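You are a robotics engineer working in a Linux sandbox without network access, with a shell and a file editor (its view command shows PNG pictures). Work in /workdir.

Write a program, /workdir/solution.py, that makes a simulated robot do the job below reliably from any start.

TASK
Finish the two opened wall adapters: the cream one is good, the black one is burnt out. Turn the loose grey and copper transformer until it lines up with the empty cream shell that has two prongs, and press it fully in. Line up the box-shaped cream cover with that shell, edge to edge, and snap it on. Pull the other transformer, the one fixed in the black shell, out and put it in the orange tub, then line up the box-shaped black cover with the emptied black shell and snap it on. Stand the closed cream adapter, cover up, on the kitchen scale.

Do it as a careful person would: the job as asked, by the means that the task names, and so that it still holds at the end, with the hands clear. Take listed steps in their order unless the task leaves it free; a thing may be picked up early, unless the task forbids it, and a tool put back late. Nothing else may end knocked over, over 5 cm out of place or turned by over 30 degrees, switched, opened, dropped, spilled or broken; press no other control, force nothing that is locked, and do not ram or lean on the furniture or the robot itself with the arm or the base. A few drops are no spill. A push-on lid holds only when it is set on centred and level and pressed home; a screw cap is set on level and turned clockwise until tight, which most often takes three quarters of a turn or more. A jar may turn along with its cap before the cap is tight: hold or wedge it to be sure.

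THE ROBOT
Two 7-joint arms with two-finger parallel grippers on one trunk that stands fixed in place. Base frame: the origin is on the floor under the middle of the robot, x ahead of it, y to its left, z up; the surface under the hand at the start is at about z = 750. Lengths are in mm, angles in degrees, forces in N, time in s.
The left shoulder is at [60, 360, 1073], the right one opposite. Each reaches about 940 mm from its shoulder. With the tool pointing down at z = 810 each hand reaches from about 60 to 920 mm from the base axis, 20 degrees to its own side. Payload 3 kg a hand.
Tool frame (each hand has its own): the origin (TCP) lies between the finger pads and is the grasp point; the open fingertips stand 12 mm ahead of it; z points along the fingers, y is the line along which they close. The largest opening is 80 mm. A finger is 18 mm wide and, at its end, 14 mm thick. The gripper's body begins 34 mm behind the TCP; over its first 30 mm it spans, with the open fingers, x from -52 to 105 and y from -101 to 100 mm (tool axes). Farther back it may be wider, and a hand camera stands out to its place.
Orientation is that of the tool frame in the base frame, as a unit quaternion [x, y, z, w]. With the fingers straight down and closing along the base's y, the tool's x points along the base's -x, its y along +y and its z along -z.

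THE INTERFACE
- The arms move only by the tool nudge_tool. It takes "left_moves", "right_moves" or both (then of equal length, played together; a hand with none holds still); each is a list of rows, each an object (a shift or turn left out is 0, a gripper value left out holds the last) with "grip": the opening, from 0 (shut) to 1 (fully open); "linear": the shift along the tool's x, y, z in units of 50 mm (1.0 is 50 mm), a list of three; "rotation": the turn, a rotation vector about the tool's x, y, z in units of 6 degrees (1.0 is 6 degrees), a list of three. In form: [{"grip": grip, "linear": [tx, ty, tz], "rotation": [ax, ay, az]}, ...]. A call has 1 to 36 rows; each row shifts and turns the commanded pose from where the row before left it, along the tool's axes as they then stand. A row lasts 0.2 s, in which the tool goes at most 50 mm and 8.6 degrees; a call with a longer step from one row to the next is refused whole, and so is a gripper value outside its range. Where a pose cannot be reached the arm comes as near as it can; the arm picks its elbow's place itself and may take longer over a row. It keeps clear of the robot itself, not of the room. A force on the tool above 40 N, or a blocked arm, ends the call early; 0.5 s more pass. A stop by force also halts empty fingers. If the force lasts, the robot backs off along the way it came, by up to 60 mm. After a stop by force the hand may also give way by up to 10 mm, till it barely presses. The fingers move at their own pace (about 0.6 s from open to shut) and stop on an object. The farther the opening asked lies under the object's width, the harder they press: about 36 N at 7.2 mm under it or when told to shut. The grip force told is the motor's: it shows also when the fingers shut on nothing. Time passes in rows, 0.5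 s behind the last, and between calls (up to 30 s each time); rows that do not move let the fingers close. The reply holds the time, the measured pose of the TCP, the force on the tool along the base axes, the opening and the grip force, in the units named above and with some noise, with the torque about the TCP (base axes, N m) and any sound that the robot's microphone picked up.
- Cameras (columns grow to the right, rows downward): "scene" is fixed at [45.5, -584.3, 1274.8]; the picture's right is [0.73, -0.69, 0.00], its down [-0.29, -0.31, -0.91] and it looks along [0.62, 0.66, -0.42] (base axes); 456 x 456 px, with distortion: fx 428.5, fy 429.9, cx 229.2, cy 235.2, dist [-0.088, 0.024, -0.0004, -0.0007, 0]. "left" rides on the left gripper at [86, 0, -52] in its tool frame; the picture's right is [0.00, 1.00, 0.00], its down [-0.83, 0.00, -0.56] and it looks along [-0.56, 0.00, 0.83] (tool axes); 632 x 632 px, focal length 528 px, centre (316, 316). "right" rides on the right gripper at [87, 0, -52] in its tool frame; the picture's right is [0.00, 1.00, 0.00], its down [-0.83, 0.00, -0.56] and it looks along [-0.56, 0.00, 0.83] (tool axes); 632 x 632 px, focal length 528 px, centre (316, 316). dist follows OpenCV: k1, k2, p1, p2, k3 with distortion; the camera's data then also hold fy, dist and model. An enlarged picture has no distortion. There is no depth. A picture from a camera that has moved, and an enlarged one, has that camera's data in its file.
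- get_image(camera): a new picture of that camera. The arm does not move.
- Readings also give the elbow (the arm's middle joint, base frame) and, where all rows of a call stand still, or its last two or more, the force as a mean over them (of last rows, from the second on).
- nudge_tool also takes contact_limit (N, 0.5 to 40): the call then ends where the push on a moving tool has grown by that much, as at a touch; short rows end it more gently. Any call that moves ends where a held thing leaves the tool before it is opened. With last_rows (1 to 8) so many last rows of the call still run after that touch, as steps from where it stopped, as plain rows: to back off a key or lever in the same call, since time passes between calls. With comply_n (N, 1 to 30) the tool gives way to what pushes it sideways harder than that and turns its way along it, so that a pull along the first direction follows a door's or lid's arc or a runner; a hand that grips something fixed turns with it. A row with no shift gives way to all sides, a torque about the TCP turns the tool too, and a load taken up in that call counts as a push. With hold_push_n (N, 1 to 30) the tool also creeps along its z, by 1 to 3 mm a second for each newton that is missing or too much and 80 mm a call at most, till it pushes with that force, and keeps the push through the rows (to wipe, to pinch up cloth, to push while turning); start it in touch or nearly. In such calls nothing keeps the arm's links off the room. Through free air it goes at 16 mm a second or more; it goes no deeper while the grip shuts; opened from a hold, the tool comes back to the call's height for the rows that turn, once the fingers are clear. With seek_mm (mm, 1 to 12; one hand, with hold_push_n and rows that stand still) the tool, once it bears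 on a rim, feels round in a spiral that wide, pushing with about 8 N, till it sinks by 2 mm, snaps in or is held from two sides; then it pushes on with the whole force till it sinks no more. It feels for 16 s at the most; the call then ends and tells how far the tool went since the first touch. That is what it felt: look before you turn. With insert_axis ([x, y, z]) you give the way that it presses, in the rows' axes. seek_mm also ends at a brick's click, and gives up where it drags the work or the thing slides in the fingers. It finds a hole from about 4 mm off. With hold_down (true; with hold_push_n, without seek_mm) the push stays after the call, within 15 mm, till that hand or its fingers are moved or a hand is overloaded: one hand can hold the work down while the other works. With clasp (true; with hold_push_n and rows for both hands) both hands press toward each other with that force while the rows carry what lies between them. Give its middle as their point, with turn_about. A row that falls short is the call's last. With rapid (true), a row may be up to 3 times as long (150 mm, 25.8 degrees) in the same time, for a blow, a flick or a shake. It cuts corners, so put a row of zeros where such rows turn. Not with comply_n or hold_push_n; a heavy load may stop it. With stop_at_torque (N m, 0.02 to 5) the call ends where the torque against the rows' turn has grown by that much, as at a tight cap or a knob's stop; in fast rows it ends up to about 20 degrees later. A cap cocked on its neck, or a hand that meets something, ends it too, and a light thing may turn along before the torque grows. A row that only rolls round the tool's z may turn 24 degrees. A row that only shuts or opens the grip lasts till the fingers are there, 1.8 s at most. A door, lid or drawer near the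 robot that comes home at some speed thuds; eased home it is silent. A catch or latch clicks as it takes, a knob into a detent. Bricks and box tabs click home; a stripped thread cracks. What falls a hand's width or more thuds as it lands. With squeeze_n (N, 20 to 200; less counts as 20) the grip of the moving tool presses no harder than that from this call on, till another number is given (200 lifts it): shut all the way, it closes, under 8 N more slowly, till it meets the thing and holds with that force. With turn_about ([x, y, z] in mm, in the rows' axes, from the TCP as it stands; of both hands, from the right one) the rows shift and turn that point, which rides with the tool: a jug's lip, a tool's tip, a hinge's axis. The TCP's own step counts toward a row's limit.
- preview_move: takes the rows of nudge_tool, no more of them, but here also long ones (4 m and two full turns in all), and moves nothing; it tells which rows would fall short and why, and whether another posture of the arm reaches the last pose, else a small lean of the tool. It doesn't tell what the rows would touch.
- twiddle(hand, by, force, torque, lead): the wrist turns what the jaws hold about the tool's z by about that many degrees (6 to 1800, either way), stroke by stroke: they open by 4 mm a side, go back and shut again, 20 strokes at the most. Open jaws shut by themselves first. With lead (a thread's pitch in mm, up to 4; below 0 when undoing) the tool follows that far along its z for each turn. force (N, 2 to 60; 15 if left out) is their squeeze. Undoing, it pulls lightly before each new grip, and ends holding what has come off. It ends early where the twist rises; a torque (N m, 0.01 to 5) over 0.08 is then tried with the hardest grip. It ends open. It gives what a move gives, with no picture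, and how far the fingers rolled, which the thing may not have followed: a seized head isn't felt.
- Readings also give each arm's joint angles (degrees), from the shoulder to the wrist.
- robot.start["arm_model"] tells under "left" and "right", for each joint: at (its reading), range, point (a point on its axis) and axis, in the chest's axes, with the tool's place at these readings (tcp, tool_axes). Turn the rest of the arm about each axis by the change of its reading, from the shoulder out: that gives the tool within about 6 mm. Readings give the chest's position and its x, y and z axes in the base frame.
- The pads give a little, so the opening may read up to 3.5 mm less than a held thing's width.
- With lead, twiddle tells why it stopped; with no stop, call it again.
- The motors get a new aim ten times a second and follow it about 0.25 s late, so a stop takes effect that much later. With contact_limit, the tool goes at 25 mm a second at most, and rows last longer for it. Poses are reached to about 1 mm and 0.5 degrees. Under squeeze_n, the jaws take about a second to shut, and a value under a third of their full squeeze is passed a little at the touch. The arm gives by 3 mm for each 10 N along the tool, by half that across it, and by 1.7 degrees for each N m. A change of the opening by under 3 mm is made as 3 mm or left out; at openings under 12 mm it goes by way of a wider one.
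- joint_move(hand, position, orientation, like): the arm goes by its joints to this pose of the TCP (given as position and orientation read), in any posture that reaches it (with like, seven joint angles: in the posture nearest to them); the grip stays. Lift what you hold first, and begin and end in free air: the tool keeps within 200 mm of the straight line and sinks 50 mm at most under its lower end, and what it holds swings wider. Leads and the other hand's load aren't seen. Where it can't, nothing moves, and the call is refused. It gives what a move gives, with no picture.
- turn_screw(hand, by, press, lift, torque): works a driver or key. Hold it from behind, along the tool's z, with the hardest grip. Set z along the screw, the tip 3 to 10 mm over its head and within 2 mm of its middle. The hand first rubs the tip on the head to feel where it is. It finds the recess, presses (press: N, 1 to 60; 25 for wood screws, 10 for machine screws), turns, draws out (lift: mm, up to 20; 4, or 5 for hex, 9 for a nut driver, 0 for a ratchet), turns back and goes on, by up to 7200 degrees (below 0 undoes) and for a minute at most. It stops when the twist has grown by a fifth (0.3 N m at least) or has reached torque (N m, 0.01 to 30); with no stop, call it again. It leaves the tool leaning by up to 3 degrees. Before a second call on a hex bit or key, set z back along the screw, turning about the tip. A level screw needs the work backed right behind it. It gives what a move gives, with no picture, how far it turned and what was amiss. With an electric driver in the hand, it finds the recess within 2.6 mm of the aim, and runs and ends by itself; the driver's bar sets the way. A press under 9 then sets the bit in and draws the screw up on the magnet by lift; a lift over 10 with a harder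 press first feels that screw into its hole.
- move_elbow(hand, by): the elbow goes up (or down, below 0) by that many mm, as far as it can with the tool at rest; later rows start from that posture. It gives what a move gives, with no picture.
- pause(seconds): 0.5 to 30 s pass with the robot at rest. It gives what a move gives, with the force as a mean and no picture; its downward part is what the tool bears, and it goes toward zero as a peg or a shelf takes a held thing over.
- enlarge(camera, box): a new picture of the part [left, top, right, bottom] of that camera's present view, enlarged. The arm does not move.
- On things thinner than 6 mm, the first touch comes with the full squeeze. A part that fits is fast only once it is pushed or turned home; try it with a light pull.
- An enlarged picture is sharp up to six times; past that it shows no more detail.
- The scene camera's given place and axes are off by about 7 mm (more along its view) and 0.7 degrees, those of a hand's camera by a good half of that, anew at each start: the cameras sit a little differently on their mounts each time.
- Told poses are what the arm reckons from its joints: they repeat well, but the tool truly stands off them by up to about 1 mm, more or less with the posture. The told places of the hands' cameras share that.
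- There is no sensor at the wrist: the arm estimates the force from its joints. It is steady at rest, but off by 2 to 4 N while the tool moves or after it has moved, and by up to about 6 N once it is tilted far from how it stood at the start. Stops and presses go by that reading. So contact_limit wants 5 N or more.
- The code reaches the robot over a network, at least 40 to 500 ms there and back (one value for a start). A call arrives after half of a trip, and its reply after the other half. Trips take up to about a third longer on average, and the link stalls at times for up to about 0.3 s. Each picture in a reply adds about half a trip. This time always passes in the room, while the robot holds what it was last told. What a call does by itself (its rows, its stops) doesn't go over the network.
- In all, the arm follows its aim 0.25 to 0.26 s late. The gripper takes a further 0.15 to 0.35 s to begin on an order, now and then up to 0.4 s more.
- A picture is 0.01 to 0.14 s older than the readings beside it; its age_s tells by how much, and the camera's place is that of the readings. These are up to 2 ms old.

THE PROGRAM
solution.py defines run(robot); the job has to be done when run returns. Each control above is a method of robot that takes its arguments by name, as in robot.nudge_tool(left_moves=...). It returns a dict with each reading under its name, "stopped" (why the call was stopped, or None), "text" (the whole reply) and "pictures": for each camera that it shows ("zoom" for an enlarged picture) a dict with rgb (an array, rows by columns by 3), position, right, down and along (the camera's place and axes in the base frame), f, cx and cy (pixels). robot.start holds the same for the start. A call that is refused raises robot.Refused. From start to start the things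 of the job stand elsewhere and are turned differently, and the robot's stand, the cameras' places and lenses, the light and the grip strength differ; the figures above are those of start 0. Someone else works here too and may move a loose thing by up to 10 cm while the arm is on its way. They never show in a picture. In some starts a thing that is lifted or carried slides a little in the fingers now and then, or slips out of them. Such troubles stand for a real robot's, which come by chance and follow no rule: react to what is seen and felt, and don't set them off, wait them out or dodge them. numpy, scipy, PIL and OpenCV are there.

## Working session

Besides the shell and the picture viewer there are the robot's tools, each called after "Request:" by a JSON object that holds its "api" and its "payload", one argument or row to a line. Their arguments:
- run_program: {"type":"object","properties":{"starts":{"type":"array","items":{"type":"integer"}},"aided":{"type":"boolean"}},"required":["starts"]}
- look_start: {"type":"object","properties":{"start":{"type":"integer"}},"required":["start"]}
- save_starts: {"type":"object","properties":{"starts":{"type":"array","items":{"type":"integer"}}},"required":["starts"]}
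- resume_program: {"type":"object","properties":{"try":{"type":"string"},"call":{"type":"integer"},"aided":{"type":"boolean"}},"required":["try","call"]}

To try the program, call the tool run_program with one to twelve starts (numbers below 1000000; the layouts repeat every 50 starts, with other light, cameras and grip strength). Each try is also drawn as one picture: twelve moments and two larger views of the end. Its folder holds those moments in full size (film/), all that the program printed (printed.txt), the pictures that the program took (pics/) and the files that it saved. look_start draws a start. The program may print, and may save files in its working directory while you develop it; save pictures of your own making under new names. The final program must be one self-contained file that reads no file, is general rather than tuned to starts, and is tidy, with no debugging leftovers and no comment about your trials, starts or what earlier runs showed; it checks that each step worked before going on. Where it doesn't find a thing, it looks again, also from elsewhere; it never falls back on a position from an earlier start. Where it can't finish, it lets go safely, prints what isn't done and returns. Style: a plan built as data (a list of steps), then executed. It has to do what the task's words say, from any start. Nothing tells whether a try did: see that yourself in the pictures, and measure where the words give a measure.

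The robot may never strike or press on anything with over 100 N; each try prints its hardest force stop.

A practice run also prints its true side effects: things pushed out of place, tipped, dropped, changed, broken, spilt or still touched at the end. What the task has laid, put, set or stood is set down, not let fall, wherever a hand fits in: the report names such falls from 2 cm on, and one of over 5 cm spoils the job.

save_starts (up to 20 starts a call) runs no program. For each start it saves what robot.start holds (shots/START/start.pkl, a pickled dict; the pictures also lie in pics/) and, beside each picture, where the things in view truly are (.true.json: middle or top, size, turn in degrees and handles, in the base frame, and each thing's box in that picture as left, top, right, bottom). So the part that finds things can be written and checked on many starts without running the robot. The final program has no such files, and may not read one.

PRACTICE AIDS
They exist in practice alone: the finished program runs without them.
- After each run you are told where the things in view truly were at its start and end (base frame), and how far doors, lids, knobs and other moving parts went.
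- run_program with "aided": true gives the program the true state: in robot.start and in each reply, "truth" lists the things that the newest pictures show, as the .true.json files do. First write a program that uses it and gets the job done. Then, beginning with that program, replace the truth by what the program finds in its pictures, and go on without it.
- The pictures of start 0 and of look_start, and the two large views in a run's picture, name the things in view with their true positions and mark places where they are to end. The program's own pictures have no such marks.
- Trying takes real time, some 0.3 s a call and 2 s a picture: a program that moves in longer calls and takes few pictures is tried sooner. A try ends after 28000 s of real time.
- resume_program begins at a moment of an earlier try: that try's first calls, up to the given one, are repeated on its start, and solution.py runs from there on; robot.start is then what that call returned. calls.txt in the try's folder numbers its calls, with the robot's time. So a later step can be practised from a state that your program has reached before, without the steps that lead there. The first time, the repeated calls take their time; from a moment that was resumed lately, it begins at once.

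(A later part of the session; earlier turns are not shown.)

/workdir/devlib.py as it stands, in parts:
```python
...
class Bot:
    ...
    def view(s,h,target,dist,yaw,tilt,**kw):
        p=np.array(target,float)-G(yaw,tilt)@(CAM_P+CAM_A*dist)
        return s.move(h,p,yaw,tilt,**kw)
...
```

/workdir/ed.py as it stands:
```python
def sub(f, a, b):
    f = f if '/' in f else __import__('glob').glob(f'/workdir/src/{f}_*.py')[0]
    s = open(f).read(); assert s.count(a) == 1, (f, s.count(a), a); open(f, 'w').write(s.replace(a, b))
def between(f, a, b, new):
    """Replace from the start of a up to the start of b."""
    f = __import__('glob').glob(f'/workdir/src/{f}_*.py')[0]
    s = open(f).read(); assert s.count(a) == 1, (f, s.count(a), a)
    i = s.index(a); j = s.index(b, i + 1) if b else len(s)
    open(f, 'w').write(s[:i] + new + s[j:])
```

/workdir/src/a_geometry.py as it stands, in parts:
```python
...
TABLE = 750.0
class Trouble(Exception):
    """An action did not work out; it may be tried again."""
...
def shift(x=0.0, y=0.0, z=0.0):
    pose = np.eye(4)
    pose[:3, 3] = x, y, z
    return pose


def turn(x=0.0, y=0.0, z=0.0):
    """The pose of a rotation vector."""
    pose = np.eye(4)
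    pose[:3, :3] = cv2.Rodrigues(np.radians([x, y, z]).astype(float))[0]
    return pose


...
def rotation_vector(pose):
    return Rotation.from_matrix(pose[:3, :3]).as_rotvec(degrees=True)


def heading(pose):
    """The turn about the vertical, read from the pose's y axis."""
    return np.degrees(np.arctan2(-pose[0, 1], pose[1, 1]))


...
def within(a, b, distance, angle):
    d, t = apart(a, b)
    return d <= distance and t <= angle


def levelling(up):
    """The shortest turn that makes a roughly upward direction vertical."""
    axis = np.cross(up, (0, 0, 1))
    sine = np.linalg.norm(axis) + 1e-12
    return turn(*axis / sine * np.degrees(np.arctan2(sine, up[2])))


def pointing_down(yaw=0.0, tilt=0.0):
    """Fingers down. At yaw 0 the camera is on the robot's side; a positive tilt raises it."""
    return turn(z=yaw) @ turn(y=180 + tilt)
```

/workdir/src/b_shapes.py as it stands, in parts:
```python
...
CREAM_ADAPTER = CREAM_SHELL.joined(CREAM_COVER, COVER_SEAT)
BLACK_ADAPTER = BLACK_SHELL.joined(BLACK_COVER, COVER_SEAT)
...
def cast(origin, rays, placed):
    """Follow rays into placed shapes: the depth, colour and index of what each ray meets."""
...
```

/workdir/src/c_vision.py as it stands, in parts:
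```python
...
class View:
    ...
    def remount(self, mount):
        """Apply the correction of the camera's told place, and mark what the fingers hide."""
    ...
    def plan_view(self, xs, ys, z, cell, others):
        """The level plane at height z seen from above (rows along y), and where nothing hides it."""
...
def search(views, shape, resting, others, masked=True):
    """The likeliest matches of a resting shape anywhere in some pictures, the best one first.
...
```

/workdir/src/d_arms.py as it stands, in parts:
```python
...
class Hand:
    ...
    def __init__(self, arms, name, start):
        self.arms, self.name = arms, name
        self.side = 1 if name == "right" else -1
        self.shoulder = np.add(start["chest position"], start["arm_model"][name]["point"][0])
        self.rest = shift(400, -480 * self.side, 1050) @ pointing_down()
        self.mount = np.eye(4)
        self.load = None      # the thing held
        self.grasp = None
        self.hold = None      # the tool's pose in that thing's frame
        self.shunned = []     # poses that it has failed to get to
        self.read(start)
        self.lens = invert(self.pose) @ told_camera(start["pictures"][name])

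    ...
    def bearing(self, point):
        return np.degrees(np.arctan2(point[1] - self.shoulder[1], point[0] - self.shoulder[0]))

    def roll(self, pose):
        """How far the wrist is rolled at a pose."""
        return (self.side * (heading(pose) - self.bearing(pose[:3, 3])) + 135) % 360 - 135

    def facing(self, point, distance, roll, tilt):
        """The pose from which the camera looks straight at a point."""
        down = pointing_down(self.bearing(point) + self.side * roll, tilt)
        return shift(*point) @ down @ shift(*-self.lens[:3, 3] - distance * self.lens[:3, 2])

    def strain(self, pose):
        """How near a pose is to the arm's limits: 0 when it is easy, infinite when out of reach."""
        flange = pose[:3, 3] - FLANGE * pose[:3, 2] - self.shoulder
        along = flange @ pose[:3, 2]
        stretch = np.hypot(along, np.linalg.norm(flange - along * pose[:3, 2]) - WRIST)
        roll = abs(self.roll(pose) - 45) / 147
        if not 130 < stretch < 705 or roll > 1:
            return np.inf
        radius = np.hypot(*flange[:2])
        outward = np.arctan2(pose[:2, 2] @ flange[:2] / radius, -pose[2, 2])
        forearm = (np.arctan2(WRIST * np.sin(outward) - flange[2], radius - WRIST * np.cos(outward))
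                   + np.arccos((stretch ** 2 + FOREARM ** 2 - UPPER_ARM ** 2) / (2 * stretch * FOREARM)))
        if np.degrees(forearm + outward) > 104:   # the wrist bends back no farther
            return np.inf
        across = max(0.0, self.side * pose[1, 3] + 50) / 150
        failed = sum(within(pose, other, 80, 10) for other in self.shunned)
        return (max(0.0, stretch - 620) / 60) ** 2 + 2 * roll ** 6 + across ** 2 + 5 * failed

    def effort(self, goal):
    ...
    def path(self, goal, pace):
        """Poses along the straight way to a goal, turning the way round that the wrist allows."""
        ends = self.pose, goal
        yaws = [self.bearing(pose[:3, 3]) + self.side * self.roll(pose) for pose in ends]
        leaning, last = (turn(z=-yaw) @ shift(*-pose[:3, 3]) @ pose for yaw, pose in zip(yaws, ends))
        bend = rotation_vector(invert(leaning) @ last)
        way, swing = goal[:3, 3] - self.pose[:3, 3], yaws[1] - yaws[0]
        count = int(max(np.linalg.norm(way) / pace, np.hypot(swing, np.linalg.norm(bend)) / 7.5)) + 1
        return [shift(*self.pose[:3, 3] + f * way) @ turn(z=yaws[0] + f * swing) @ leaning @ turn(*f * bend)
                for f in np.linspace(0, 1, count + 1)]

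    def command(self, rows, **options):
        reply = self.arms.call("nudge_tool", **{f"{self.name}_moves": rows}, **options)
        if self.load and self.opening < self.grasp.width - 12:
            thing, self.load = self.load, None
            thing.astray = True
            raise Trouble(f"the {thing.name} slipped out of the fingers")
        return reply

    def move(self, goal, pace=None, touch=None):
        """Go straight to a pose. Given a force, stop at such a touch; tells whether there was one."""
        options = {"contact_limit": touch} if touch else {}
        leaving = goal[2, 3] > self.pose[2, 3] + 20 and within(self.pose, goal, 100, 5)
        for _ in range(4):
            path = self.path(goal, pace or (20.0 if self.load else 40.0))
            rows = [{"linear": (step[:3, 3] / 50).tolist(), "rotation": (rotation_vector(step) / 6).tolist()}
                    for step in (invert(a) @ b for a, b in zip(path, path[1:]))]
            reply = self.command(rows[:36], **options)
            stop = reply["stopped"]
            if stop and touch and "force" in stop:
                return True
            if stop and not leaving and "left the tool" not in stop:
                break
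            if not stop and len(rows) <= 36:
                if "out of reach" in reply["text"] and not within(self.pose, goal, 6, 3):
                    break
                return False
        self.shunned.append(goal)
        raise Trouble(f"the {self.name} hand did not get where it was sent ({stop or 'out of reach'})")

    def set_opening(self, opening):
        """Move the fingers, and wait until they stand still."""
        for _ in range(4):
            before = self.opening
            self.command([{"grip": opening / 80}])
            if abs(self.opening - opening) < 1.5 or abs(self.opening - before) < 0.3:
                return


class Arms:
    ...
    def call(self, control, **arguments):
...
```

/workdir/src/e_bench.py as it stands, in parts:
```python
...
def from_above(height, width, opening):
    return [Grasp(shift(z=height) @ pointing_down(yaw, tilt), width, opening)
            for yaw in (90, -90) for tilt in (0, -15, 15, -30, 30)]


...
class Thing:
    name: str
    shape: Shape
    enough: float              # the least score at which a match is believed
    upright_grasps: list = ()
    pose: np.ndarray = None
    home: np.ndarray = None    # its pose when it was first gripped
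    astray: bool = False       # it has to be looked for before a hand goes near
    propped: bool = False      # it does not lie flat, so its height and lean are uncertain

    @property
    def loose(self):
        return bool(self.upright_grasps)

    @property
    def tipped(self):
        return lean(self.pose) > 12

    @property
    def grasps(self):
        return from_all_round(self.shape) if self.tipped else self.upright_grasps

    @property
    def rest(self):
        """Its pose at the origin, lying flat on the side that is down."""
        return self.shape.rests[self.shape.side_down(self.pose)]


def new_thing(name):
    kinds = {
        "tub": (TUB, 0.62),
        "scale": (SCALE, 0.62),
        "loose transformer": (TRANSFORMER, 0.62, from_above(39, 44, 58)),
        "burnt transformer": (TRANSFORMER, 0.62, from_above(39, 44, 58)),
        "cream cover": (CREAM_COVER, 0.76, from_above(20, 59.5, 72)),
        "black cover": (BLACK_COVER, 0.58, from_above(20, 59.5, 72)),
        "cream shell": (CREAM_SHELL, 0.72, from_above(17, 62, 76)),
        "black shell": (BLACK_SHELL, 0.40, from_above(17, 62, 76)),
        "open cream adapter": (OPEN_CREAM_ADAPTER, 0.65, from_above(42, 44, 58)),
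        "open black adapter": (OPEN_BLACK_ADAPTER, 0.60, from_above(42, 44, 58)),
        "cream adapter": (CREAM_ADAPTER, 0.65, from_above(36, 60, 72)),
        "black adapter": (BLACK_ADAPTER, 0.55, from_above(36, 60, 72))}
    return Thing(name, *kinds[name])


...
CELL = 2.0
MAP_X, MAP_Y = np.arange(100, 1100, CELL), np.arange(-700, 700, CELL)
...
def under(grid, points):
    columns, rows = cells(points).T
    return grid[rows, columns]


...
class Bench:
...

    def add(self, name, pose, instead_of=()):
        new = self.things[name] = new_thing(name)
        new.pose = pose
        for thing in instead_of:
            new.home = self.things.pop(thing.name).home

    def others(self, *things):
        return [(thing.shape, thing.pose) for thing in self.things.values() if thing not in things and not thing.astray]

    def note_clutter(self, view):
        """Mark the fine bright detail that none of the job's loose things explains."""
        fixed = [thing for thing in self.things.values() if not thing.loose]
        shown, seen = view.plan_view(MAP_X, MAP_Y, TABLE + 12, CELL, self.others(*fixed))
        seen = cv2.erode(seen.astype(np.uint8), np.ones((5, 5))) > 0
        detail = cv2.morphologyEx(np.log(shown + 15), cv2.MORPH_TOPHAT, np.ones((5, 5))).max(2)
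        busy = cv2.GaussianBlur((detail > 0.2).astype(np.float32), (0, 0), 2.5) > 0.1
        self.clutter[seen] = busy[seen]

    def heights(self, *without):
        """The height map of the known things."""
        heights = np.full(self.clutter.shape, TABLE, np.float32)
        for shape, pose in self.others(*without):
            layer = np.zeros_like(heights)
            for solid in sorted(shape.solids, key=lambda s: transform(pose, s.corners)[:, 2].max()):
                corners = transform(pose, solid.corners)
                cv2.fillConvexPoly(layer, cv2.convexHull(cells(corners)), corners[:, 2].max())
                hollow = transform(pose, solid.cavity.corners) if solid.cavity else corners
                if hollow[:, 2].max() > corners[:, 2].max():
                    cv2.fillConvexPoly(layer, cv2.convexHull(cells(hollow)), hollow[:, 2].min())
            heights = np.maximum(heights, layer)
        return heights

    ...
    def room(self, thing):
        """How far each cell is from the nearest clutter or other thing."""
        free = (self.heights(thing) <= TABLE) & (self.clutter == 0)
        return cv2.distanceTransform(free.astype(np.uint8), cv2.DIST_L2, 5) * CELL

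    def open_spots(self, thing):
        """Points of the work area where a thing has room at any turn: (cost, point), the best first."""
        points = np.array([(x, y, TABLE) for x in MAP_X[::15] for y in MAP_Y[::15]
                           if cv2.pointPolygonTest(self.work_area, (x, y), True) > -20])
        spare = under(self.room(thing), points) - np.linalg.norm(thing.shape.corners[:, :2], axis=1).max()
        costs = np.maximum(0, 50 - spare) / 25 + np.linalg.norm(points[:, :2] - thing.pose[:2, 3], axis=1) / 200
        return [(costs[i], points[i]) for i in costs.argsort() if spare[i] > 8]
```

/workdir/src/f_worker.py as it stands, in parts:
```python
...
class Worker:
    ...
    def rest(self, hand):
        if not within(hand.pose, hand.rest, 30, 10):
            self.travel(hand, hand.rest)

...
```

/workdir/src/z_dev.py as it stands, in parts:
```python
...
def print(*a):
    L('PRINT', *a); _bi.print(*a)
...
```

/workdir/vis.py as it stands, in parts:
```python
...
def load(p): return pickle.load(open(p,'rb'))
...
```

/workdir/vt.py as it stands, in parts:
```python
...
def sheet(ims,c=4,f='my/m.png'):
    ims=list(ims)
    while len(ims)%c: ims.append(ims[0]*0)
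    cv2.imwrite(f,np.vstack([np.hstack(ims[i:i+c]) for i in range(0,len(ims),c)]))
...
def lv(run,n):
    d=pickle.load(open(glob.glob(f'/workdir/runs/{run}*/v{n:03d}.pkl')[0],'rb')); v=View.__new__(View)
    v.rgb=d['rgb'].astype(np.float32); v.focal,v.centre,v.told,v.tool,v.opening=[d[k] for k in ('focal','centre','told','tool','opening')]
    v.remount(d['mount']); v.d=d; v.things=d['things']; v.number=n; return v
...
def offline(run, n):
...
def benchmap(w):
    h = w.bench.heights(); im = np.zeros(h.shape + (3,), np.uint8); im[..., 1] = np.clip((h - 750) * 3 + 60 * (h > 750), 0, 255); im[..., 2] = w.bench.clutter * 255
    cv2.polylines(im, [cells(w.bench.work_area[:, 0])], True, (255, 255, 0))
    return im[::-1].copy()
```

View /workdir/my/m.png

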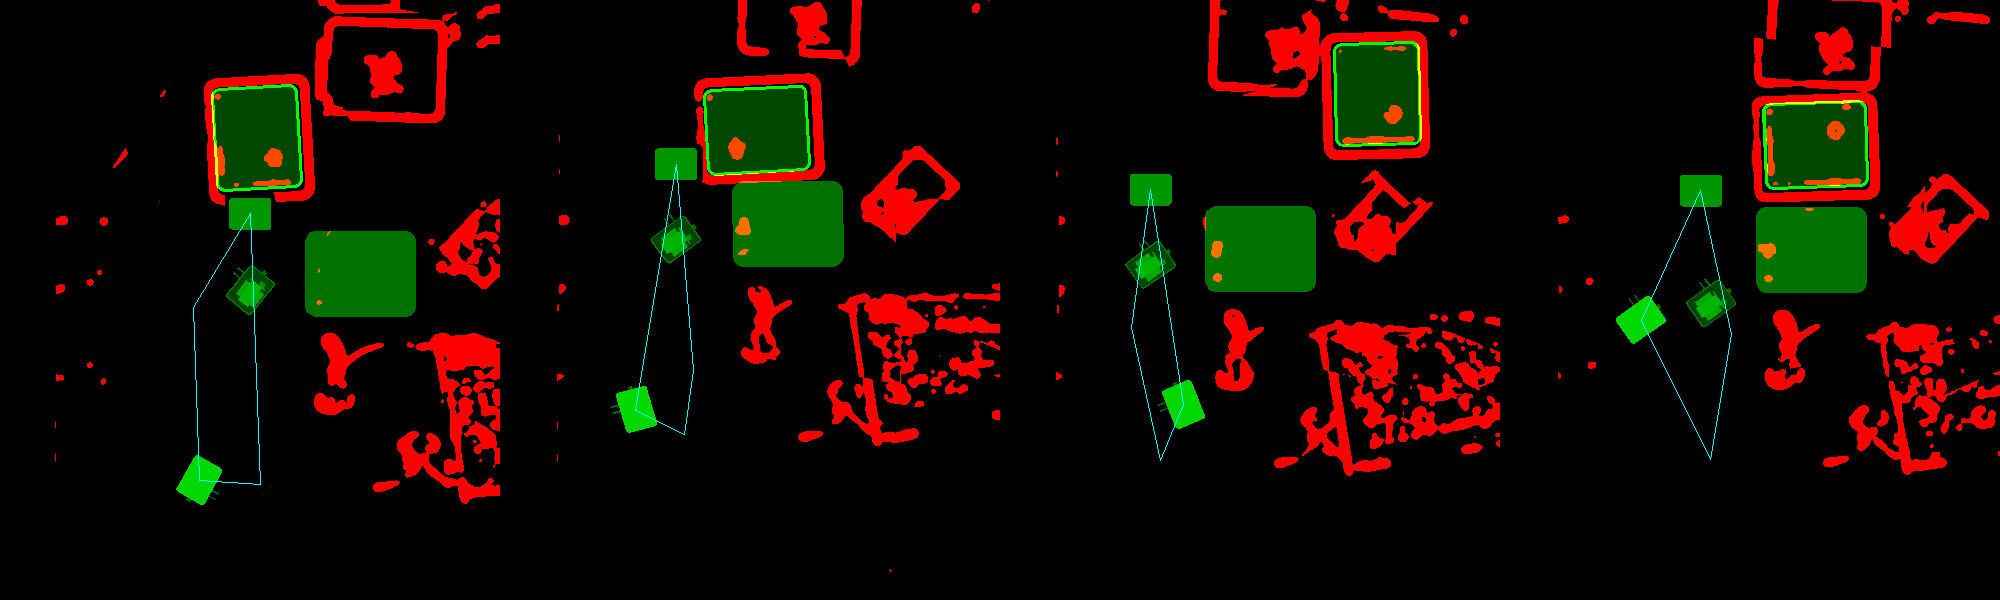

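```bash
cd /workdir; python - <<'E'
import glob,re,numpy as np
for f in sorted(glob.glob('runs/0[12]*/log.txt')):
    for l in open(f):
        m=re.search(r'REC v(\d+) (.*) (True|False) \((.*?)\) moved (\S+) (\S+) (.*)',l)
        if m and (float(m.group(5))>9 or m.group(3)=='False'): print(f[5:-8],m.group(1),m.group(2),m.group(3),m.group(4),m.group(5),m.group(6),m.group(7)[:45])
E
```

```text
016_start0 047 burnt transformer True 642.7 -142.1 750.0 y-33.1 l0.0 50.7 2.8 ERR(-1.1 0.8 0.0 y-0.1) tilt0 -0.07/0.9 -0.08
016_start0 052 burnt transformer False 806.9 259.3 755.0 y1.9 l0.0 0.0 0.0 ERR(-1.3 1.3 1.0 y-0.1) tilt0 0.00/0.0 0.00/0
016_start0 053 burnt transformer False 806.9 259.3 755.0 y1.9 l0.0 0.0 0.0 ERR(-1.3 1.3 1.0 y-0.1) tilt0 0.00/0.0 0.00/0
016_start0 054 burnt transformer False 806.9 259.3 755.0 y1.9 l0.0 0.0 0.0 ERR(-1.3 1.3 1.0 y-0.1) tilt0 0.00/0.0 0.00/0
016_start0 055 burnt transformer False 806.9 259.3 755.0 y1.9 l0.0 0.0 0.0 ERR(-1.3 1.3 1.0 y-0.1) tilt0 0.00/0.0 0.00/0
016_start0 056 burnt transformer False 806.9 259.3 755.0 y1.9 l0.0 0.0 0.0 ERR(-1.3 1.3 1.0 y-0.1) tilt0 0.00/0.0 0.00/0
016_start0 057 burnt transformer False 806.9 259.3 755.0 y1.9 l0.0 0.0 0.0 ERR(-1.3 1.3 1.0 y-0.1) tilt0 0.00/0.0 0.00/0
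016_start0 058 burnt transformer False 806.9 259.3 755.0 y1.9 l0.0 0.0 0.0 ERR(-1.3 1.3 1.0 y-0.1) tilt0 0.00/0.0 0.00/0
016_start0 059 burnt transformer False 806.9 259.3 755.0 y1.9 l0.0 0.0 0.0 ERR(-1.3 1.3 1.0 y-0.1) tilt0 0.00/0.0 0.00/0
016_start0 060 burnt transformer False 806.9 259.3 755.0 y1.9 l0.0 0.0 0.0 ERR(-1.3 1.3 1.0 y-0.1) tilt0 0.00/0.0 0.00/0
016_start0 061 burnt transformer False 806.9 259.3 755.0 y1.9 l0.0 0.0 0.0 ERR(-1.3 1.3 1.0 y-0.1) tilt0 0.00/0.0 0.00/0
016_start0 062 burnt transformer False 806.9 259.3 755.0 y1.9 l0.0 0.0 0.0 ERR(-1.3 1.3 1.0 y-0.1) tilt0 0.00/0.0 0.00/0
016_start0 064 burnt transformer False 806.9 259.3 750.0 y1.9 l0.0 0.0 0.0 ERR(-1.3 1.3 -4.0 y-0.1) tilt0 0.00/0.0 0.00/
016_start0 065 burnt transformer False 806.9 259.3 750.0 y1.9 l0.0 0.0 0.0 ERR(-1.3 1.3 -4.0 y-0.1) tilt0 0.00/0.0 0.00/
016_start0 066 burnt transformer False 806.9 259.3 750.0 y1.9 l0.0 0.0 0.0 ERR(-1.3 1.3 -4.0 y-0.1) tilt0 0.00/0.0 0.00/
016_start0 067 burnt transformer False 806.9 259.3 750.0 y1.9 l0.0 0.0 0.0 ERR(-1.3 1.3 -4.0 y-0.1) tilt0 0.00/0.0 0.00/
016_start0 068 burnt transformer False 806.9 259.3 750.0 y1.9 l0.0 0.0 0.0 ERR(-1.3 1.3 -4.0 y-0.1) tilt0 0.00/0.0 0.00/
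016_start0 069 burnt transformer False 806.9 259.3 750.0 y1.9 l0.0 0.0 0.0 ERR(-1.3 1.3 -4.0 y-0.1) tilt0 0.00/0.0 0.00/
016_start0 070 burnt transformer False 806.9 259.3 750.0 y1.9 l0.0 0.0 0.0 ERR(-1.3 1.3 -4.0 y-0.1) tilt0 0.00/0.0 0.00/
016_start0 071 burnt transformer False 806.9 259.3 750.0 y1.9 l0.0 0.0 0.0 ERR(-1.3 1.3 -4.0 y-0.1) tilt0 0.00/0.0 0.00/
016_start0 072 burnt transformer False 806.9 259.3 750.0 y1.9 l0.0 0.0 0.0 ERR(-1.3 1.3 -4.0 y-0.1) tilt0 0.00/0.0 0.00/
016_start0 073 burnt transformer False 806.9 259.3 750.0 y1.9 l0.0 0.0 0.0 ERR(-1.3 1.3 -4.0 y-0.1) tilt0 0.00/0.0 0.00/
016_start0 075 burnt transformer False 806.9 259.3 750.0 y1.9 l0.0 0.0 0.0 ERR(-1.3 1.3 -4.0 y-0.1) tilt0 0.00/0.0 0.00/
016_start0 076 burnt transformer False 806.9 259.3 750.0 y1.9 l0.0 0.0 0.0 ERR(-1.3 1.3 -4.0 y-0.1) tilt0 0.00/0.0 0.00/
016_start0 077 burnt transformer False 806.9 259.3 750.0 y1.9 l0.0 0.0 0.0 ERR(-1.3 1.3 -4.0 y-0.1) tilt0 0.00/0.0 0.00/
016_start0 078 burnt transformer False 806.9 259.3 750.0 y1.9 l0.0 0.0 0.0 ERR(-1.3 1.3 -4.0 y-0.1) tilt0 0.00/0.0 0.00/
016_start0 079 burnt transformer False 806.9 259.3 750.0 y1.9 l0.0 0.0 0.0 ERR(-1.3 1.3 -4.0 y-0.1) tilt0 0.00/0.0 0.00/
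016_start0 080 burnt transformer False 806.9 259.3 750.0 y1.9 l0.0 0.0 0.0 ERR(-1.3 1.3 -4.0 y-0.1) tilt0 0.00/0.0 0.00/
016_start0 081 burnt transformer False 806.9 259.3 750.0 y1.9 l0.0 0.0 0.0 ERR(-1.3 1.3 -4.0 y-0.1) tilt0 0.00/0.0 0.00/
016_start0 082 burnt transformer False 806.9 259.3 750.0 y1.9 l0.0 0.0 0.0 ERR(-1.3 1.3 -4.0 y-0.1) tilt0 0.00/0.0 0.00/
016_start0 083 burnt transformer False 806.9 259.3 750.0 y1.9 l0.0 0.0 0.0 ERR(-1.3 1.3 -4.0 y-0.1) tilt0 0.00/0.0 0.00/
016_start0 084 burnt transformer False 806.9 259.3 750.0 y1.9 l0.0 0.0 0.0 ERR(-1.3 1.3 -4.0 y-0.1) tilt0 0.00/0.0 0.00/
016_start0 086 burnt transformer False 806.9 259.3 750.0 y1.9 l0.0 0.0 0.0 ERR(-1.3 1.3 -4.0 y-0.1) tilt0 0.00/0.0 0.00/
016_start0 087 burnt transformer False 806.9 259.3 750.0 y1.9 l0.0 0.0 0.0 ERR(-1.3 1.3 -4.0 y-0.1) tilt0 0.00/0.0 0.00/
016_start0 088 burnt transformer False 806.9 259.3 750.0 y1.9 l0.0 0.0 0.0 ERR(-1.3 1.3 -4.0 y-0.1) tilt0 0.00/0.0 0.00/
016_start0 089 burnt transformer False 806.9 259.3 750.0 y1.9 l0.0 0.0 0.0 ERR(-1.3 1.3 -4.0 y-0.1) tilt0 0.00/0.0 0.00/
016_start0 090 burnt transformer False 806.9 259.3 750.0 y1.9 l0.0 0.0 0.0 ERR(-1.3 1.3 -4.0 y-0.1) tilt0 0.00/0.0 0.00/
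016_start0 091 burnt transformer False 806.9 259.3 750.0 y1.9 l0.0 0.0 0.0 ERR(-1.3 1.3 -4.0 y-0.1) tilt0 0.00/0.0 0.00/
016_start0 092 burnt transformer False 806.9 259.3 750.0 y1.9 l0.0 0.0 0.0 ERR(-1.3 1.3 -4.0 y-0.1) tilt0 0.00/0.0 0.00/
016_start0 093 burnt transformer False 806.9 259.3 750.0 y1.9 l0.0 0.0 0.0 ERR(-1.3 1.3 -4.0 y-0.1) tilt0 0.00/0.0 0.00/
016_start0 094 burnt transformer False 806.9 259.3 750.0 y1.9 l0.0 0.0 0.0 ERR(-1.3 1.3 -4.0 y-0.1) tilt0 0.00/0.0 0.00/
016_start0 095 burnt transformer False 806.9 259.3 750.0 y1.9 l0.0 0.0 0.0 ERR(-1.3 1.3 -4.0 y-0.1) tilt0 0.00/0.0 0.00/
021_start2 022 loose transformer True 570.4 -57.5 750.0 y62.1 l0.0 49.6 40.8 ERR(0.9 1.7 0.0 y0.1) tilt0 -0.01/0.9 -0.00/0
021_start2 024 loose transformer True 639.9 -180.7 750.0 y112.5 l0.0 33.3 12.1 ERR(1.6 -0.2 0.0 y0.5) tilt0 0.35/0.9 0.35/0.
021_start2 029 loose transformer False 722.4 -375.5 753.0 y-177.3 l0.0 0.0 0.0 ERR(0.1 -1.7 0.0 y-0.3) tilt0 0.58/0.9 0.48/0
021_start2 030 loose transformer False 722.4 -375.5 753.0 y-177.3 l0.0 0.0 0.0 ERR(0.1 -1.7 0.0 y-0.3) tilt0 0.47/0.8 0.31/0
021_start2 031 loose transformer False 722.4 -375.5 753.0 y-177.3 l0.0 0.0 0.0 ERR(0.1 -1.7 0.0 y-0.3) tilt0 0.52/0.9 0.37/0
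021_start2 033 loose transformer False 722.5 -377.5 753.0 y-178.0 l0.0 0.0 0.0 ERR(0.1 0.3 0.0 y-1.0) tilt0 0.59/0.9 0.48/0.
021_start2 034 loose transformer False 722.5 -377.5 753.0 y-178.0 l0.0 0.0 0.0 ERR(0.1 0.3 0.0 y-1.0) tilt0 0.50/0.9 0.35/0.
021_start2 035 loose transformer False 722.5 -377.5 753.0 y-178.0 l0.0 0.0 0.0 ERR(0.1 0.3 0.0 y-1.0) tilt0 0.55/0.9 0.34/0.
021_start2 037 loose transformer False 722.4 -377.5 753.0 y-178.2 l0.0 0.0 0.0 ERR(0.2 0.3 0.0 y-1.2) tilt0 0.56/0.9 0.38/0.
021_start2 038 loose transformer False 722.4 -377.5 753.0 y-178.2 l0.0 0.0 0.0 ERR(0.2 0.3 0.0 y-1.2) tilt0 0.56/0.8 0.39/0.
021_start2 039 loose transformer False 722.4 -377.5 753.0 y-178.2 l0.0 0.0 0.0 ERR(0.2 0.3 0.0 y-1.2) tilt0 0.52/0.9 0.38/0.
021_start2 041 loose transformer False 721.7 -377.3 753.0 y-177.4 l0.0 0.0 0.0 ERR(0.9 0.0 0.0 y-0.4) tilt0 0.44/0.9 0.28/0.
021_start2 042 loose transformer False 721.7 -377.3 753.0 y-177.4 l0.0 0.0 0.0 ERR(0.9 0.0 0.0 y-0.4) tilt0 0.50/0.8 0.38/0.
021_start2 043 loose transformer False 721.7 -377.3 753.0 y-177.4 l0.0 0.0 0.0 ERR(0.9 0.0 0.0 y-0.4) tilt0 0.55/0.9 0.38/0.
021_start2 045 loose transformer False 722.1 -377.2 753.0 y-178.0 l0.0 0.0 0.0 ERR(0.5 -0.0 0.0 y-1.0) tilt0 0.60/0.9 0.47/0
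021_start2 046 loose transformer False 722.1 -377.2 753.0 y-178.0 l0.0 0.0 0.0 ERR(0.5 -0.0 0.0 y-1.0) tilt0 0.49/0.9 0.29/0
021_start2 047 loose transformer False 722.1 -377.2 753.0 y-178.0 l0.0 0.0 0.0 ERR(0.5 -0.0 0.0 y-1.0) tilt0 0.55/0.9 0.38/0
021_start2 049 loose transformer False 722.4 -377.0 753.0 y-177.9 l0.0 0.0 0.0 ERR(0.2 -0.2 0.0 y-0.9) tilt0 0.60/0.9 0.46/0
021_start2 050 loose transformer False 722.4 -377.0 753.0 y-177.9 l0.0 0.0 0.0 ERR(0.2 -0.2 0.0 y-0.9) tilt0 0.53/0.8 0.33/0
021_start2 051 loose transformer False 722.4 -377.0 753.0 y-177.9 l0.0 0.0 0.0 ERR(0.2 -0.2 0.0 y-0.9) tilt0 0.52/0.9 0.36/0
021_start3 022 cream shell False 702.5 -275.6 750.0 y-177.1 l0.0 0.0 0.0 ERR(10.4 3.9 0.0 y179.9) tilt0 0.41/0.8 0.54/
021_start3 023 cream shell True 692.8 -279.4 750.0 y2.4 l0.0 10.5 179.5 ERR(0.5 0.6 0.0 y-0.6) tilt0 0.45/0.5 0.88/0.
023_start2 045 black cover True 597.5 140.9 750.0 y-81.6 l0.0 48.8 15.0 ERR(1.1 -0.6 0.0 y0.4) tilt0 0.10/1.0 0.04/1.
023_start3 052 burnt transformer True 560.9 23.9 750.0 y59.8 l0.0 103.3 80.2 ERR(1.4 18.6 0.0 y179.8) tilt180 0.30/0.8 0.3
023_start3 061 burnt transformer True 540.6 -50.3 750.0 y-131.1 l0.0 74.3 167.5 ERR(1.1 19.0 0.0 y-0.1) tilt180 0.09/0.9 0.05
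025_start1 024 cream cover False 618.6 -324.3 790.9 y30.1 l86.5 0.0 0.0 TRUE [([611.0, -312.0, 790.0], -150.0, 94)] m
025_start1 026 cream cover False 618.6 -324.1 790.9 y30.0 l86.5 0.0 0.0 TRUE [([611.0, -312.0, 790.0], -150.0, 94)] m
025_start1 028 cream cover False 618.3 -324.1 790.9 y30.1 l86.5 0.0 0.0 TRUE [([611.0, -312.0, 790.0], -150.0, 94)] m
025_start1 030 cream cover False 618.5 -324.2 790.9 y30.1 l86.5 0.0 0.0 TRUE [([611.0, -312.0, 790.0], -150.0, 94)] m
025_start1 032 cream cover False 618.5 -323.8 790.9 y30.0 l86.5 0.0 0.0 TRUE [([611.0, -312.0, 790.0], -150.0, 94)] m
025_start1 034 cream cover False 618.6 -323.9 790.9 y30.1 l86.5 0.0 0.0 TRUE [([611.0, -312.0, 790.0], -150.0, 94)] m
025_start1 036 cream cover False 618.6 -323.9 790.9 y30.1 l86.5 0.0 0.0 TRUE [([611.0, -312.0, 790.0], -150.0, 94)] m
025_start1 038 cream cover False 618.4 -324.1 790.9 y30.1 l86.5 0.0 0.0 TRUE [([611.0, -312.0, 790.0], -150.0, 94)] m
025_start1 040 cream cover False 618.8 -323.8 790.9 y30.1 l86.5 0.0 0.0 TRUE [([611.0, -312.0, 790.0], -150.0, 94)] m
025_start1 042 cream cover False 618.6 -324.0 790.9 y30.1 l86.5 0.0 0.0 TRUE [([611.0, -312.0, 790.0], -150.0, 94)] m
025_start1 044 cream cover False 618.7 -324.0 790.9 y30.1 l86.5 0.0 0.0 TRUE [([611.0, -312.0, 790.0], -150.0, 94)] m
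025_start1 046 cream cover False 618.6 -324.0 790.9 y30.0 l86.5 0.0 0.0 TRUE [([611.0, -312.0, 790.0], -150.0, 94)] m
025_start1 048 cream cover False 618.5 -324.2 790.9 y30.1 l86.5 0.0 0.0 TRUE [([611.0, -312.0, 790.0], -150.0, 94)] m
025_start1 050 cream cover False 618.5 -323.9 790.9 y30.0 l86.5 0.0 0.0 TRUE [([611.0, -312.0, 790.0], -150.0, 94)] m
025_start1 052 cream cover False 618.6 -323.8 790.9 y30.1 l86.5 0.0 0.0 TRUE [([611.0, -312.0, 790.0], -150.0, 94)] m
025_start1 054 cream cover False 618.3 -324.0 790.9 y30.0 l86.5 0.0 0.0 TRUE [([611.0, -312.0, 790.0], -150.0, 94)] m
025_start1 056 cream cover False 618.5 -323.9 790.9 y30.0 l86.5 0.0 0.0 TRUE [([611.0, -312.0, 790.0], -150.0, 94)] m
025_start1 058 cream cover False 618.7 -324.0 790.9 y30.1 l86.5 0.0 0.0 TRUE [([611.0, -312.0, 790.0], -150.0, 94)] m
025_start1 060 cream cover False 618.5 -324.0 790.9 y30.0 l86.5 0.0 0.0 TRUE [([611.0, -312.0, 790.0], -150.0, 94)] m
025_start1 062 cream cover False 618.6 -323.7 790.9 y30.0 l86.5 0.0 0.0 TRUE [([611.0, -312.0, 790.0], -150.0, 94)] m
025_start1 064 cream cover False 618.6 -324.1 790.9 y30.1 l86.5 0.0 0.0 TRUE [([611.0, -312.0, 790.0], -150.0, 94)] m
025_start1 066 cream cover False 618.6 -324.0 790.9 y30.1 l86.5 0.0 0.0 TRUE [([611.0, -312.0, 790.0], -150.0, 94)] m
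025_start1 068 cream cover False 618.6 -324.0 790.9 y30.1 l86.5 0.0 0.0 TRUE [([611.0, -312.0, 790.0], -150.0, 94)] m
025_start1 070 cream cover False 618.8 -324.1 790.9 y30.1 l86.5 0.0 0.0 TRUE [([611.0, -312.0, 790.0], -150.0, 94)] m
025_start1 072 cream cover False 618.5 -323.9 790.9 y30.1 l86.5 0.0 0.0 TRUE [([611.0, -312.0, 790.0], -150.0, 94)] m
025_start1 074 cream cover False 618.5 -324.0 790.9 y30.1 l86.5 0.0 0.0 TRUE [([611.0, -312.0, 790.0], -150.0, 94)] m
025_start1 076 cream cover False 618.5 -324.1 790.9 y30.0 l86.5 0.0 0.0 TRUE [([611.0, -312.0, 790.0], -150.0, 94)] m
025_start1 078 cream cover False 618.6 -323.8 790.9 y30.1 l86.5 0.0 0.0 TRUE [([611.0, -312.0, 790.0], -150.0, 94)] m
025_start1 080 cream cover False 618.6 -323.7 790.9 y30.1 l86.5 0.0 0.0 TRUE [([611.0, -312.0, 790.0], -150.0, 94)] m
025_start1 082 cream cover False 618.9 -324.2 790.9 y30.1 l86.5 0.0 0.0 TRUE [([611.0, -312.0, 790.0], -150.0, 94)] m
025_start1 084 cream cover False 618.3 -324.0 790.9 y30.0 l86.5 0.0 0.0 TRUE [([611.0, -312.0, 790.0], -150.0, 94)] m
025_start1 086 cream cover False 618.5 -323.7 790.9 y30.1 l86.5 0.0 0.0 TRUE [([611.0, -312.0, 790.0], -150.0, 94)] m
025_start1 088 cream cover False 618.8 -323.9 790.9 y30.1 l86.5 0.0 0.0 TRUE [([611.0, -312.0, 790.0], -150.0, 94)] m
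025_start1 090 cream cover False 618.7 -323.8 790.9 y30.0 l86.5 0.0 0.0 TRUE [([611.0, -312.0, 790.0], -150.0, 94)] m
025_start1 092 cream cover False 618.6 -324.0 790.9 y30.0 l86.5 0.0 0.0 TRUE [([611.0, -312.0, 790.0], -150.0, 94)] m
025_start1 094 cream cover False 618.7 -324.0 790.9 y30.0 l86.5 0.0 0.0 TRUE [([611.0, -312.0, 790.0], -150.0, 94)] m
025_start1 096 cream cover False 618.6 -323.9 790.9 y30.0 l86.5 0.0 0.0 TRUE [([611.0, -312.0, 790.0], -150.0, 94)] m
025_start1 098 cream cover False 618.5 -324.1 790.9 y30.1 l86.5 0.0 0.0 TRUE [([611.0, -312.0, 790.0], -150.0, 94)] m
025_start1 100 cream cover False 618.7 -324.0 790.9 y30.0 l86.5 0.0 0.0 TRUE [([611.0, -312.0, 790.0], -150.0, 94)] m
025_start1 102 cream cover False 618.6 -323.9 790.9 y30.1 l86.5 0.0 0.0 TRUE [([611.0, -312.0, 790.0], -150.0, 94)] m
025_start1 104 cream cover False 619.0 -324.1 790.9 y30.0 l86.5 0.0 0.0 TRUE [([611.0, -312.0, 790.0], -150.0, 94)] m
025_start1 106 cream cover False 618.6 -324.2 790.9 y30.1 l86.5 0.0 0.0 TRUE [([611.0, -312.0, 790.0], -150.0, 94)] m
026_start10 047 black shell False 523.1 -9.6 750.0 y-55.8 l0.1 0.0 0.0 ERR(1.0 -0.9 -0.0 y-0.8) tilt0 0.08/0.9 0.03/
026_start12 067 cream adapter False 585.3 -116.5 750.3 y-34.8 l18.8 0.0 0.0 TRUE [([579.0, -130.0, 765.0], 149.0, 0)] mid
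026_start12 069 cream adapter False 581.0 -117.7 746.2 y148.1 l15.4 0.0 0.0 TRUE [([579.0, -130.0, 765.0], 149.0, 0)] mid
026_start12 081 cream adapter False 586.0 -117.6 751.5 y-34.5 l19.4 0.0 0.0 TRUE [([580.0, -132.0, 765.0], 150.0, 0)] mid
026_start12 083 cream adapter False 581.6 -118.6 748.2 y149.3 l15.7 0.0 0.0 TRUE [([580.0, -132.0, 765.0], 150.0, 0)] mid
026_start12 090 cream adapter False 582.7 -116.6 749.8 y-33.9 l19.0 0.0 0.0 TRUE [([577.0, -130.0, 765.0], 150.0, 0)] mid
026_start12 092 cream adapter False 578.6 -117.5 746.2 y149.5 l15.6 0.0 0.0 TRUE [([577.0, -130.0, 765.0], 150.0, 0)] mid
026_start12 099 cream adapter False 585.8 -117.2 751.5 y-34.9 l19.2 0.0 0.0 TRUE [([579.0, -131.0, 765.0], 149.0, 0)] mid
026_start12 101 cream adapter True 580.6 -128.2 747.5 y-29.4 l13.7 9.5 178.6 TRUE [([579.0, -131.0, 765.0], 149.0, 0)] mid
026_start12 102 cream adapter False 580.6 -128.2 747.5 y-29.4 l13.7 0.0 0.0 TRUE [([579.0, -131.0, 765.0], 149.0, 0)] mid
026_start12 104 cream adapter False 582.0 -120.6 743.2 y149.9 l13.4 0.0 0.0 TRUE [([579.0, -131.0, 765.0], 149.0, 0)] mid
026_start19 023 loose transformer True 432.9 134.4 750.0 y-61.0 l0.0 75.7 13.2 ERR(0.8 1.2 0.0 y-0.0) tilt0 -0.01/0.9 -0.01/
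```

```bash
cd /workdir; cp -r src src_v2; cat > e1.py <<'E'
from ed import *
# --- arms
sub('d', '''        self.rest = shift(400, -480 * self.side, 1050) @ pointing_down()
''', '''        self.rest = shift(400, -480 * self.side, 1050) @ pointing_down()
        self.posture = list(start[f"{name}_joint angles"])
''')
between('d', '    def roll(self, pose):', '    def facing(', '''    def roll(self, pose):
        """How far the wrist is rolled at a pose."""
        yaw = heading(levelling(-pose[:3, 2]) @ pose)
        return (self.side * (yaw - self.bearing(pose[:3, 3])) + 135) % 360 - 135

''')
sub('d', 'if not 130 < stretch < 705 or roll > 1:', 'if not 190 < stretch < 705 or roll > 1:')
sub('d', '''        return (max(0.0, stretch - 620) / 60) ** 2 + 2 * roll ** 6 + across ** 2 + 5 * failed
''', '''        return max(0.0, (stretch - 620) / 60, (265 - stretch) / 28) ** 2 + 2 * roll ** 6 + across ** 2 + 5 * failed
''')
between('d', '        ends = self.pose, goal\n', '    def command(', '''        first, last = (np.array([*pose[:3, 3], *-rotation_vector(levelling(-pose[:3, 2]))[:2],
                                 self.bearing(pose[:3, 3]) + self.side * self.roll(pose)])
                       for pose in (self.pose, goal))
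        count = int(max(np.linalg.norm((last - first)[:3]) / pace, np.linalg.norm((last - first)[3:]) / 7)) + 1
        return [shift(x, y, z) @ turn(lean_x, lean_y) @ pointing_down(yaw)
                for x, y, z, lean_x, lean_y, yaw in np.linspace(first, last, count + 1)]

''')
sub('d', '''            raise Trouble(f"the {thing.name} slipped out of the fingers")
''', '''            raise Trouble(f"the {thing.name} slipped out of the fingers")
        if self.load and self.load.parts and "pop" in self.arms.sounds:
            raise Trouble(f"the {self.load.name} came apart")
''')
between('d', '            if not stop and len(rows) <= 36:', '    def set_opening(', '''            if not stop and len(rows) <= 36 and ("out of reach" not in reply["text"] or within(self.pose, goal, 6, 3)):
                return False
        self.shunned.append(goal)
        self.cramped = not stop
        raise Trouble(f"the {self.name} hand did not get where it was sent ({stop or 'out of reach'})")

    def unwind(self):
        """Back out and go to the resting place by the joints, in the posture that the arm had at first."""
        self.cramped = False
        self.command([{"linear": [0, 0, -0.4]}] * 5)
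        self.arms.call("joint_move", hand=self.name, position=self.rest[:3, 3].tolist(), like=self.posture,
                       orientation=Rotation.from_matrix(self.rest[:3, :3]).as_quat().tolist())

''')
sub('d', '''        self.shunned = []     # poses that it has failed to get to
''', '''        self.shunned = []     # poses that it has failed to get to
        self.cramped = False  # its posture has kept it from a move
''')
# --- bench
sub('e', '''    propped: bool = False      # it does not lie flat, so its height and lean are uncertain
''', '''    propped: bool = False      # it does not lie flat, so its height and lean are uncertain
    parts: tuple = ()          # the part, base and seat that it was snapped together from
''')
sub('e', '''(CREAM_ADAPTER, 0.65, from_above(36, 60, 72))''', '''(CREAM_ADAPTER, 0.65, from_above(41, 59.5, 72))''')
sub('e', '''(BLACK_ADAPTER, 0.55, from_above(36, 60, 72))''', '''(BLACK_ADAPTER, 0.55, from_above(41, 59.5, 72))''')
between('e', '    def add(self, name, pose, instead_of=()):', '    def others(', '''    def add(self, name, pose):
        thing = self.things[name] = new_thing(name)
        thing.pose = pose
        return thing

    def join(self, name, part, base, seat):
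        """From now on a part and its base are one thing."""
        whole = self.add(name, base.pose)
        whole.home, whole.parts = base.home, (part, base, seat)
        del self.things[part.name], self.things[base.name]

    def split(self, whole, part, base, seat):
        """From now on a thing is a part and its base, each on its own."""
        del self.things[whole.name]
        part.pose, base.pose, base.home = whole.pose @ seat, whole.pose, whole.home
        self.things.update({part.name: part, base.name: base})

''')
between('e', '        fixed = [thing for thing in self.things.values() if not thing.loose]', '    def heights(', '''        fixed = [thing for thing in self.things.values() if not thing.loose]
        shown, seen = view.plan_view(MAP_X, MAP_Y, TABLE + 12, CELL, self.others(*fixed))
        seen = cv2.erode(seen.astype(np.uint8), np.ones((5, 5))) > 0
        detail = cv2.morphologyEx(np.log(shown + 15), cv2.MORPH_TOPHAT, np.ones((5, 5))).max(2) > 0.2
        rows, columns = np.nonzero(detail)
        spots = np.column_stack([MAP_X[columns], MAP_Y[rows], np.full(len(rows), TABLE + 12)])
        for aside in ((4, 4, 0), (4, -4, 0), (-4, 4, 0), (-4, -4, 0)):
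            behind = cast(view.origin, spots + aside - view.origin, self.others())[0] < 0.99
            detail[rows[behind], columns[behind]] = False
        busy = cv2.GaussianBlur(detail.astype(np.float32), (0, 0), 2.5) > 0.1
        self.clutter[seen] = busy[seen]

''')
sub('e', '''that none of the job's loose things explains''', '''that none of the job's things explains''')
between('e', '        points = np.array([(x, y, TABLE) for x in MAP_X[::15]', None, '''        points = np.array([(x, y, TABLE) for x in MAP_X[90::15] for y in MAP_Y[::15]])
        outside = np.array([-cv2.pointPolygonTest(self.work_area, point[:2], True) for point in points])
        spare = under(self.room(thing), points) - np.linalg.norm(thing.shape.corners[:, :2], axis=1).max()
        costs = (np.maximum(0, 50 - spare) + np.maximum(0, outside - 20)) / 25
        costs += np.linalg.norm(points[:, :2] - thing.pose[:2, 3], axis=1) / 200
        return [(costs[i], points[i]) for i in costs.argsort() if spare[i] > 8 and outside[i] < 70]


''')
E
python e1.py; python - <<'E'
from vt import *
for s in (33,39):
  w=offline('026_start%d'%s,23); w.bench.clutter[:]=0
  t=time.time()
  for n in range(1,9):
    v=lv('026_start%d'%s,n); v.remount(lv('026_start%d'%s,23 if n<5 else 16).d['mount'] if 0 else [lv('026_start%d'%s,k) for k in range(23,45) if lv('026_start%d'%s,k).d['hand']==v.d['hand']][0].d['mount']); w.bench.note_clutter(v)
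  print(time.time()-t)
  globals()['m%d'%s]=benchmap(w)[50:650]
sheet([m33,m39],2)
E
```

```text
Traceback (most recent call last):
  File "<stdin>", line 6, in <module>
  File "/workdir/vt.py", line 45, in lv
    d=pickle.load(open(glob.glob(f'/workdir/runs/{run}*/v{n:03d}.pkl')[0],'rb')); v=View.__new__(View)
                       ~~~~~~~~~~~~~~~~~~~~~~~~~~~~~~~~~~~~~~~~~~~~~~~^^^
IndexError: list index out of range
```

View /workdir/my/m.png

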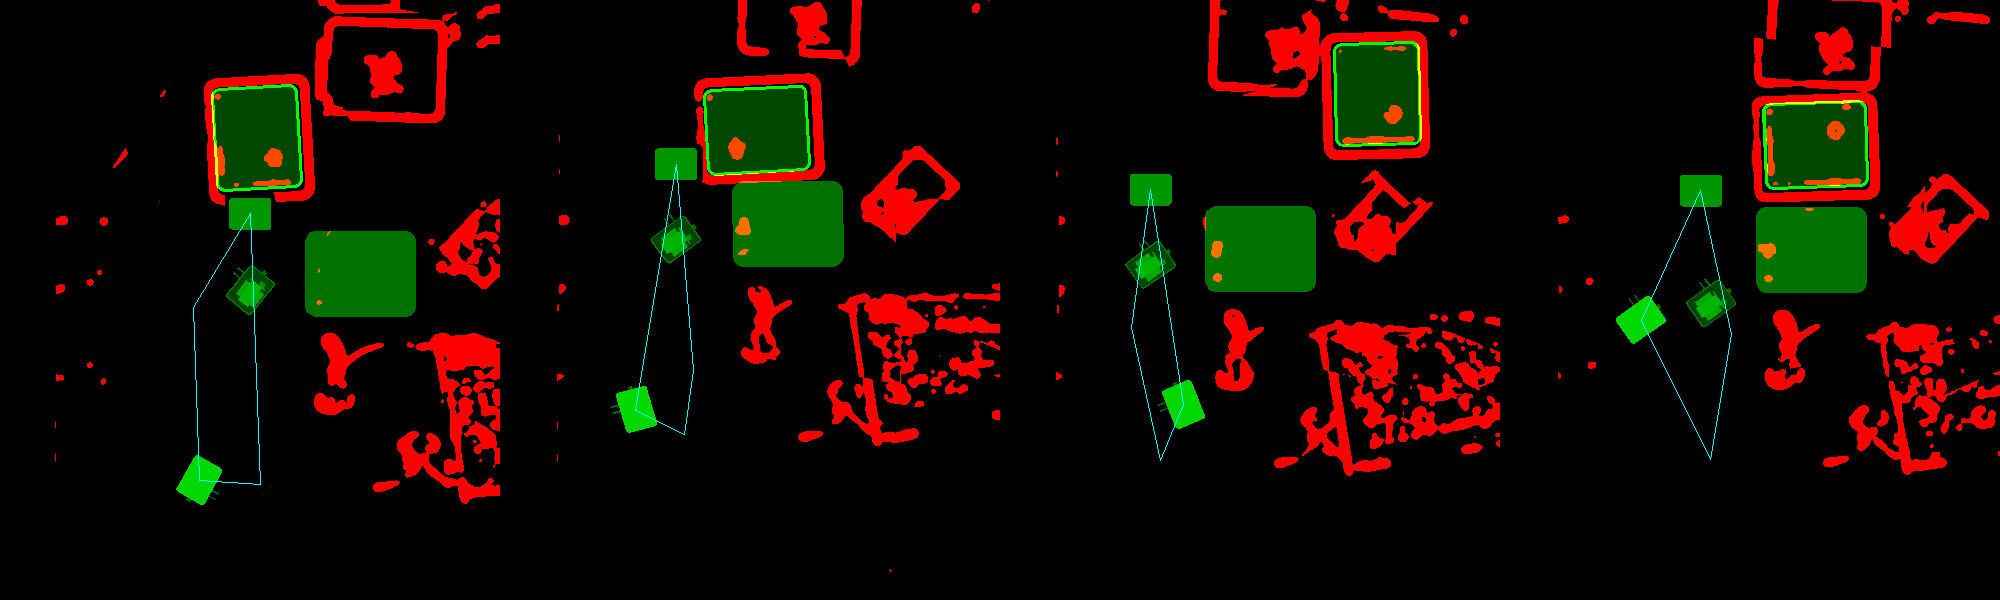

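```bash
cd /workdir; python - <<'E'
from vt import *
M=[]
for s in (33,39):
  run='026_start%d'%s
  w=offline(run,23); w.bench.clutter[:]=0
  mounts={}
  for k in range(23,43): d=lv(run,k).d; mounts[d['hand']]=d['mount']
  t=time.time()
  for n in range(1,9):
    v=lv(run,n); v.remount(mounts[v.d['hand']]); w.bench.note_clutter(v)
  print(time.time()-t)
  M.append(benchmap(w)[50:650])
sheet(M,2)
E
```

```text
0.4389669895172119
0.4072296619415283
```

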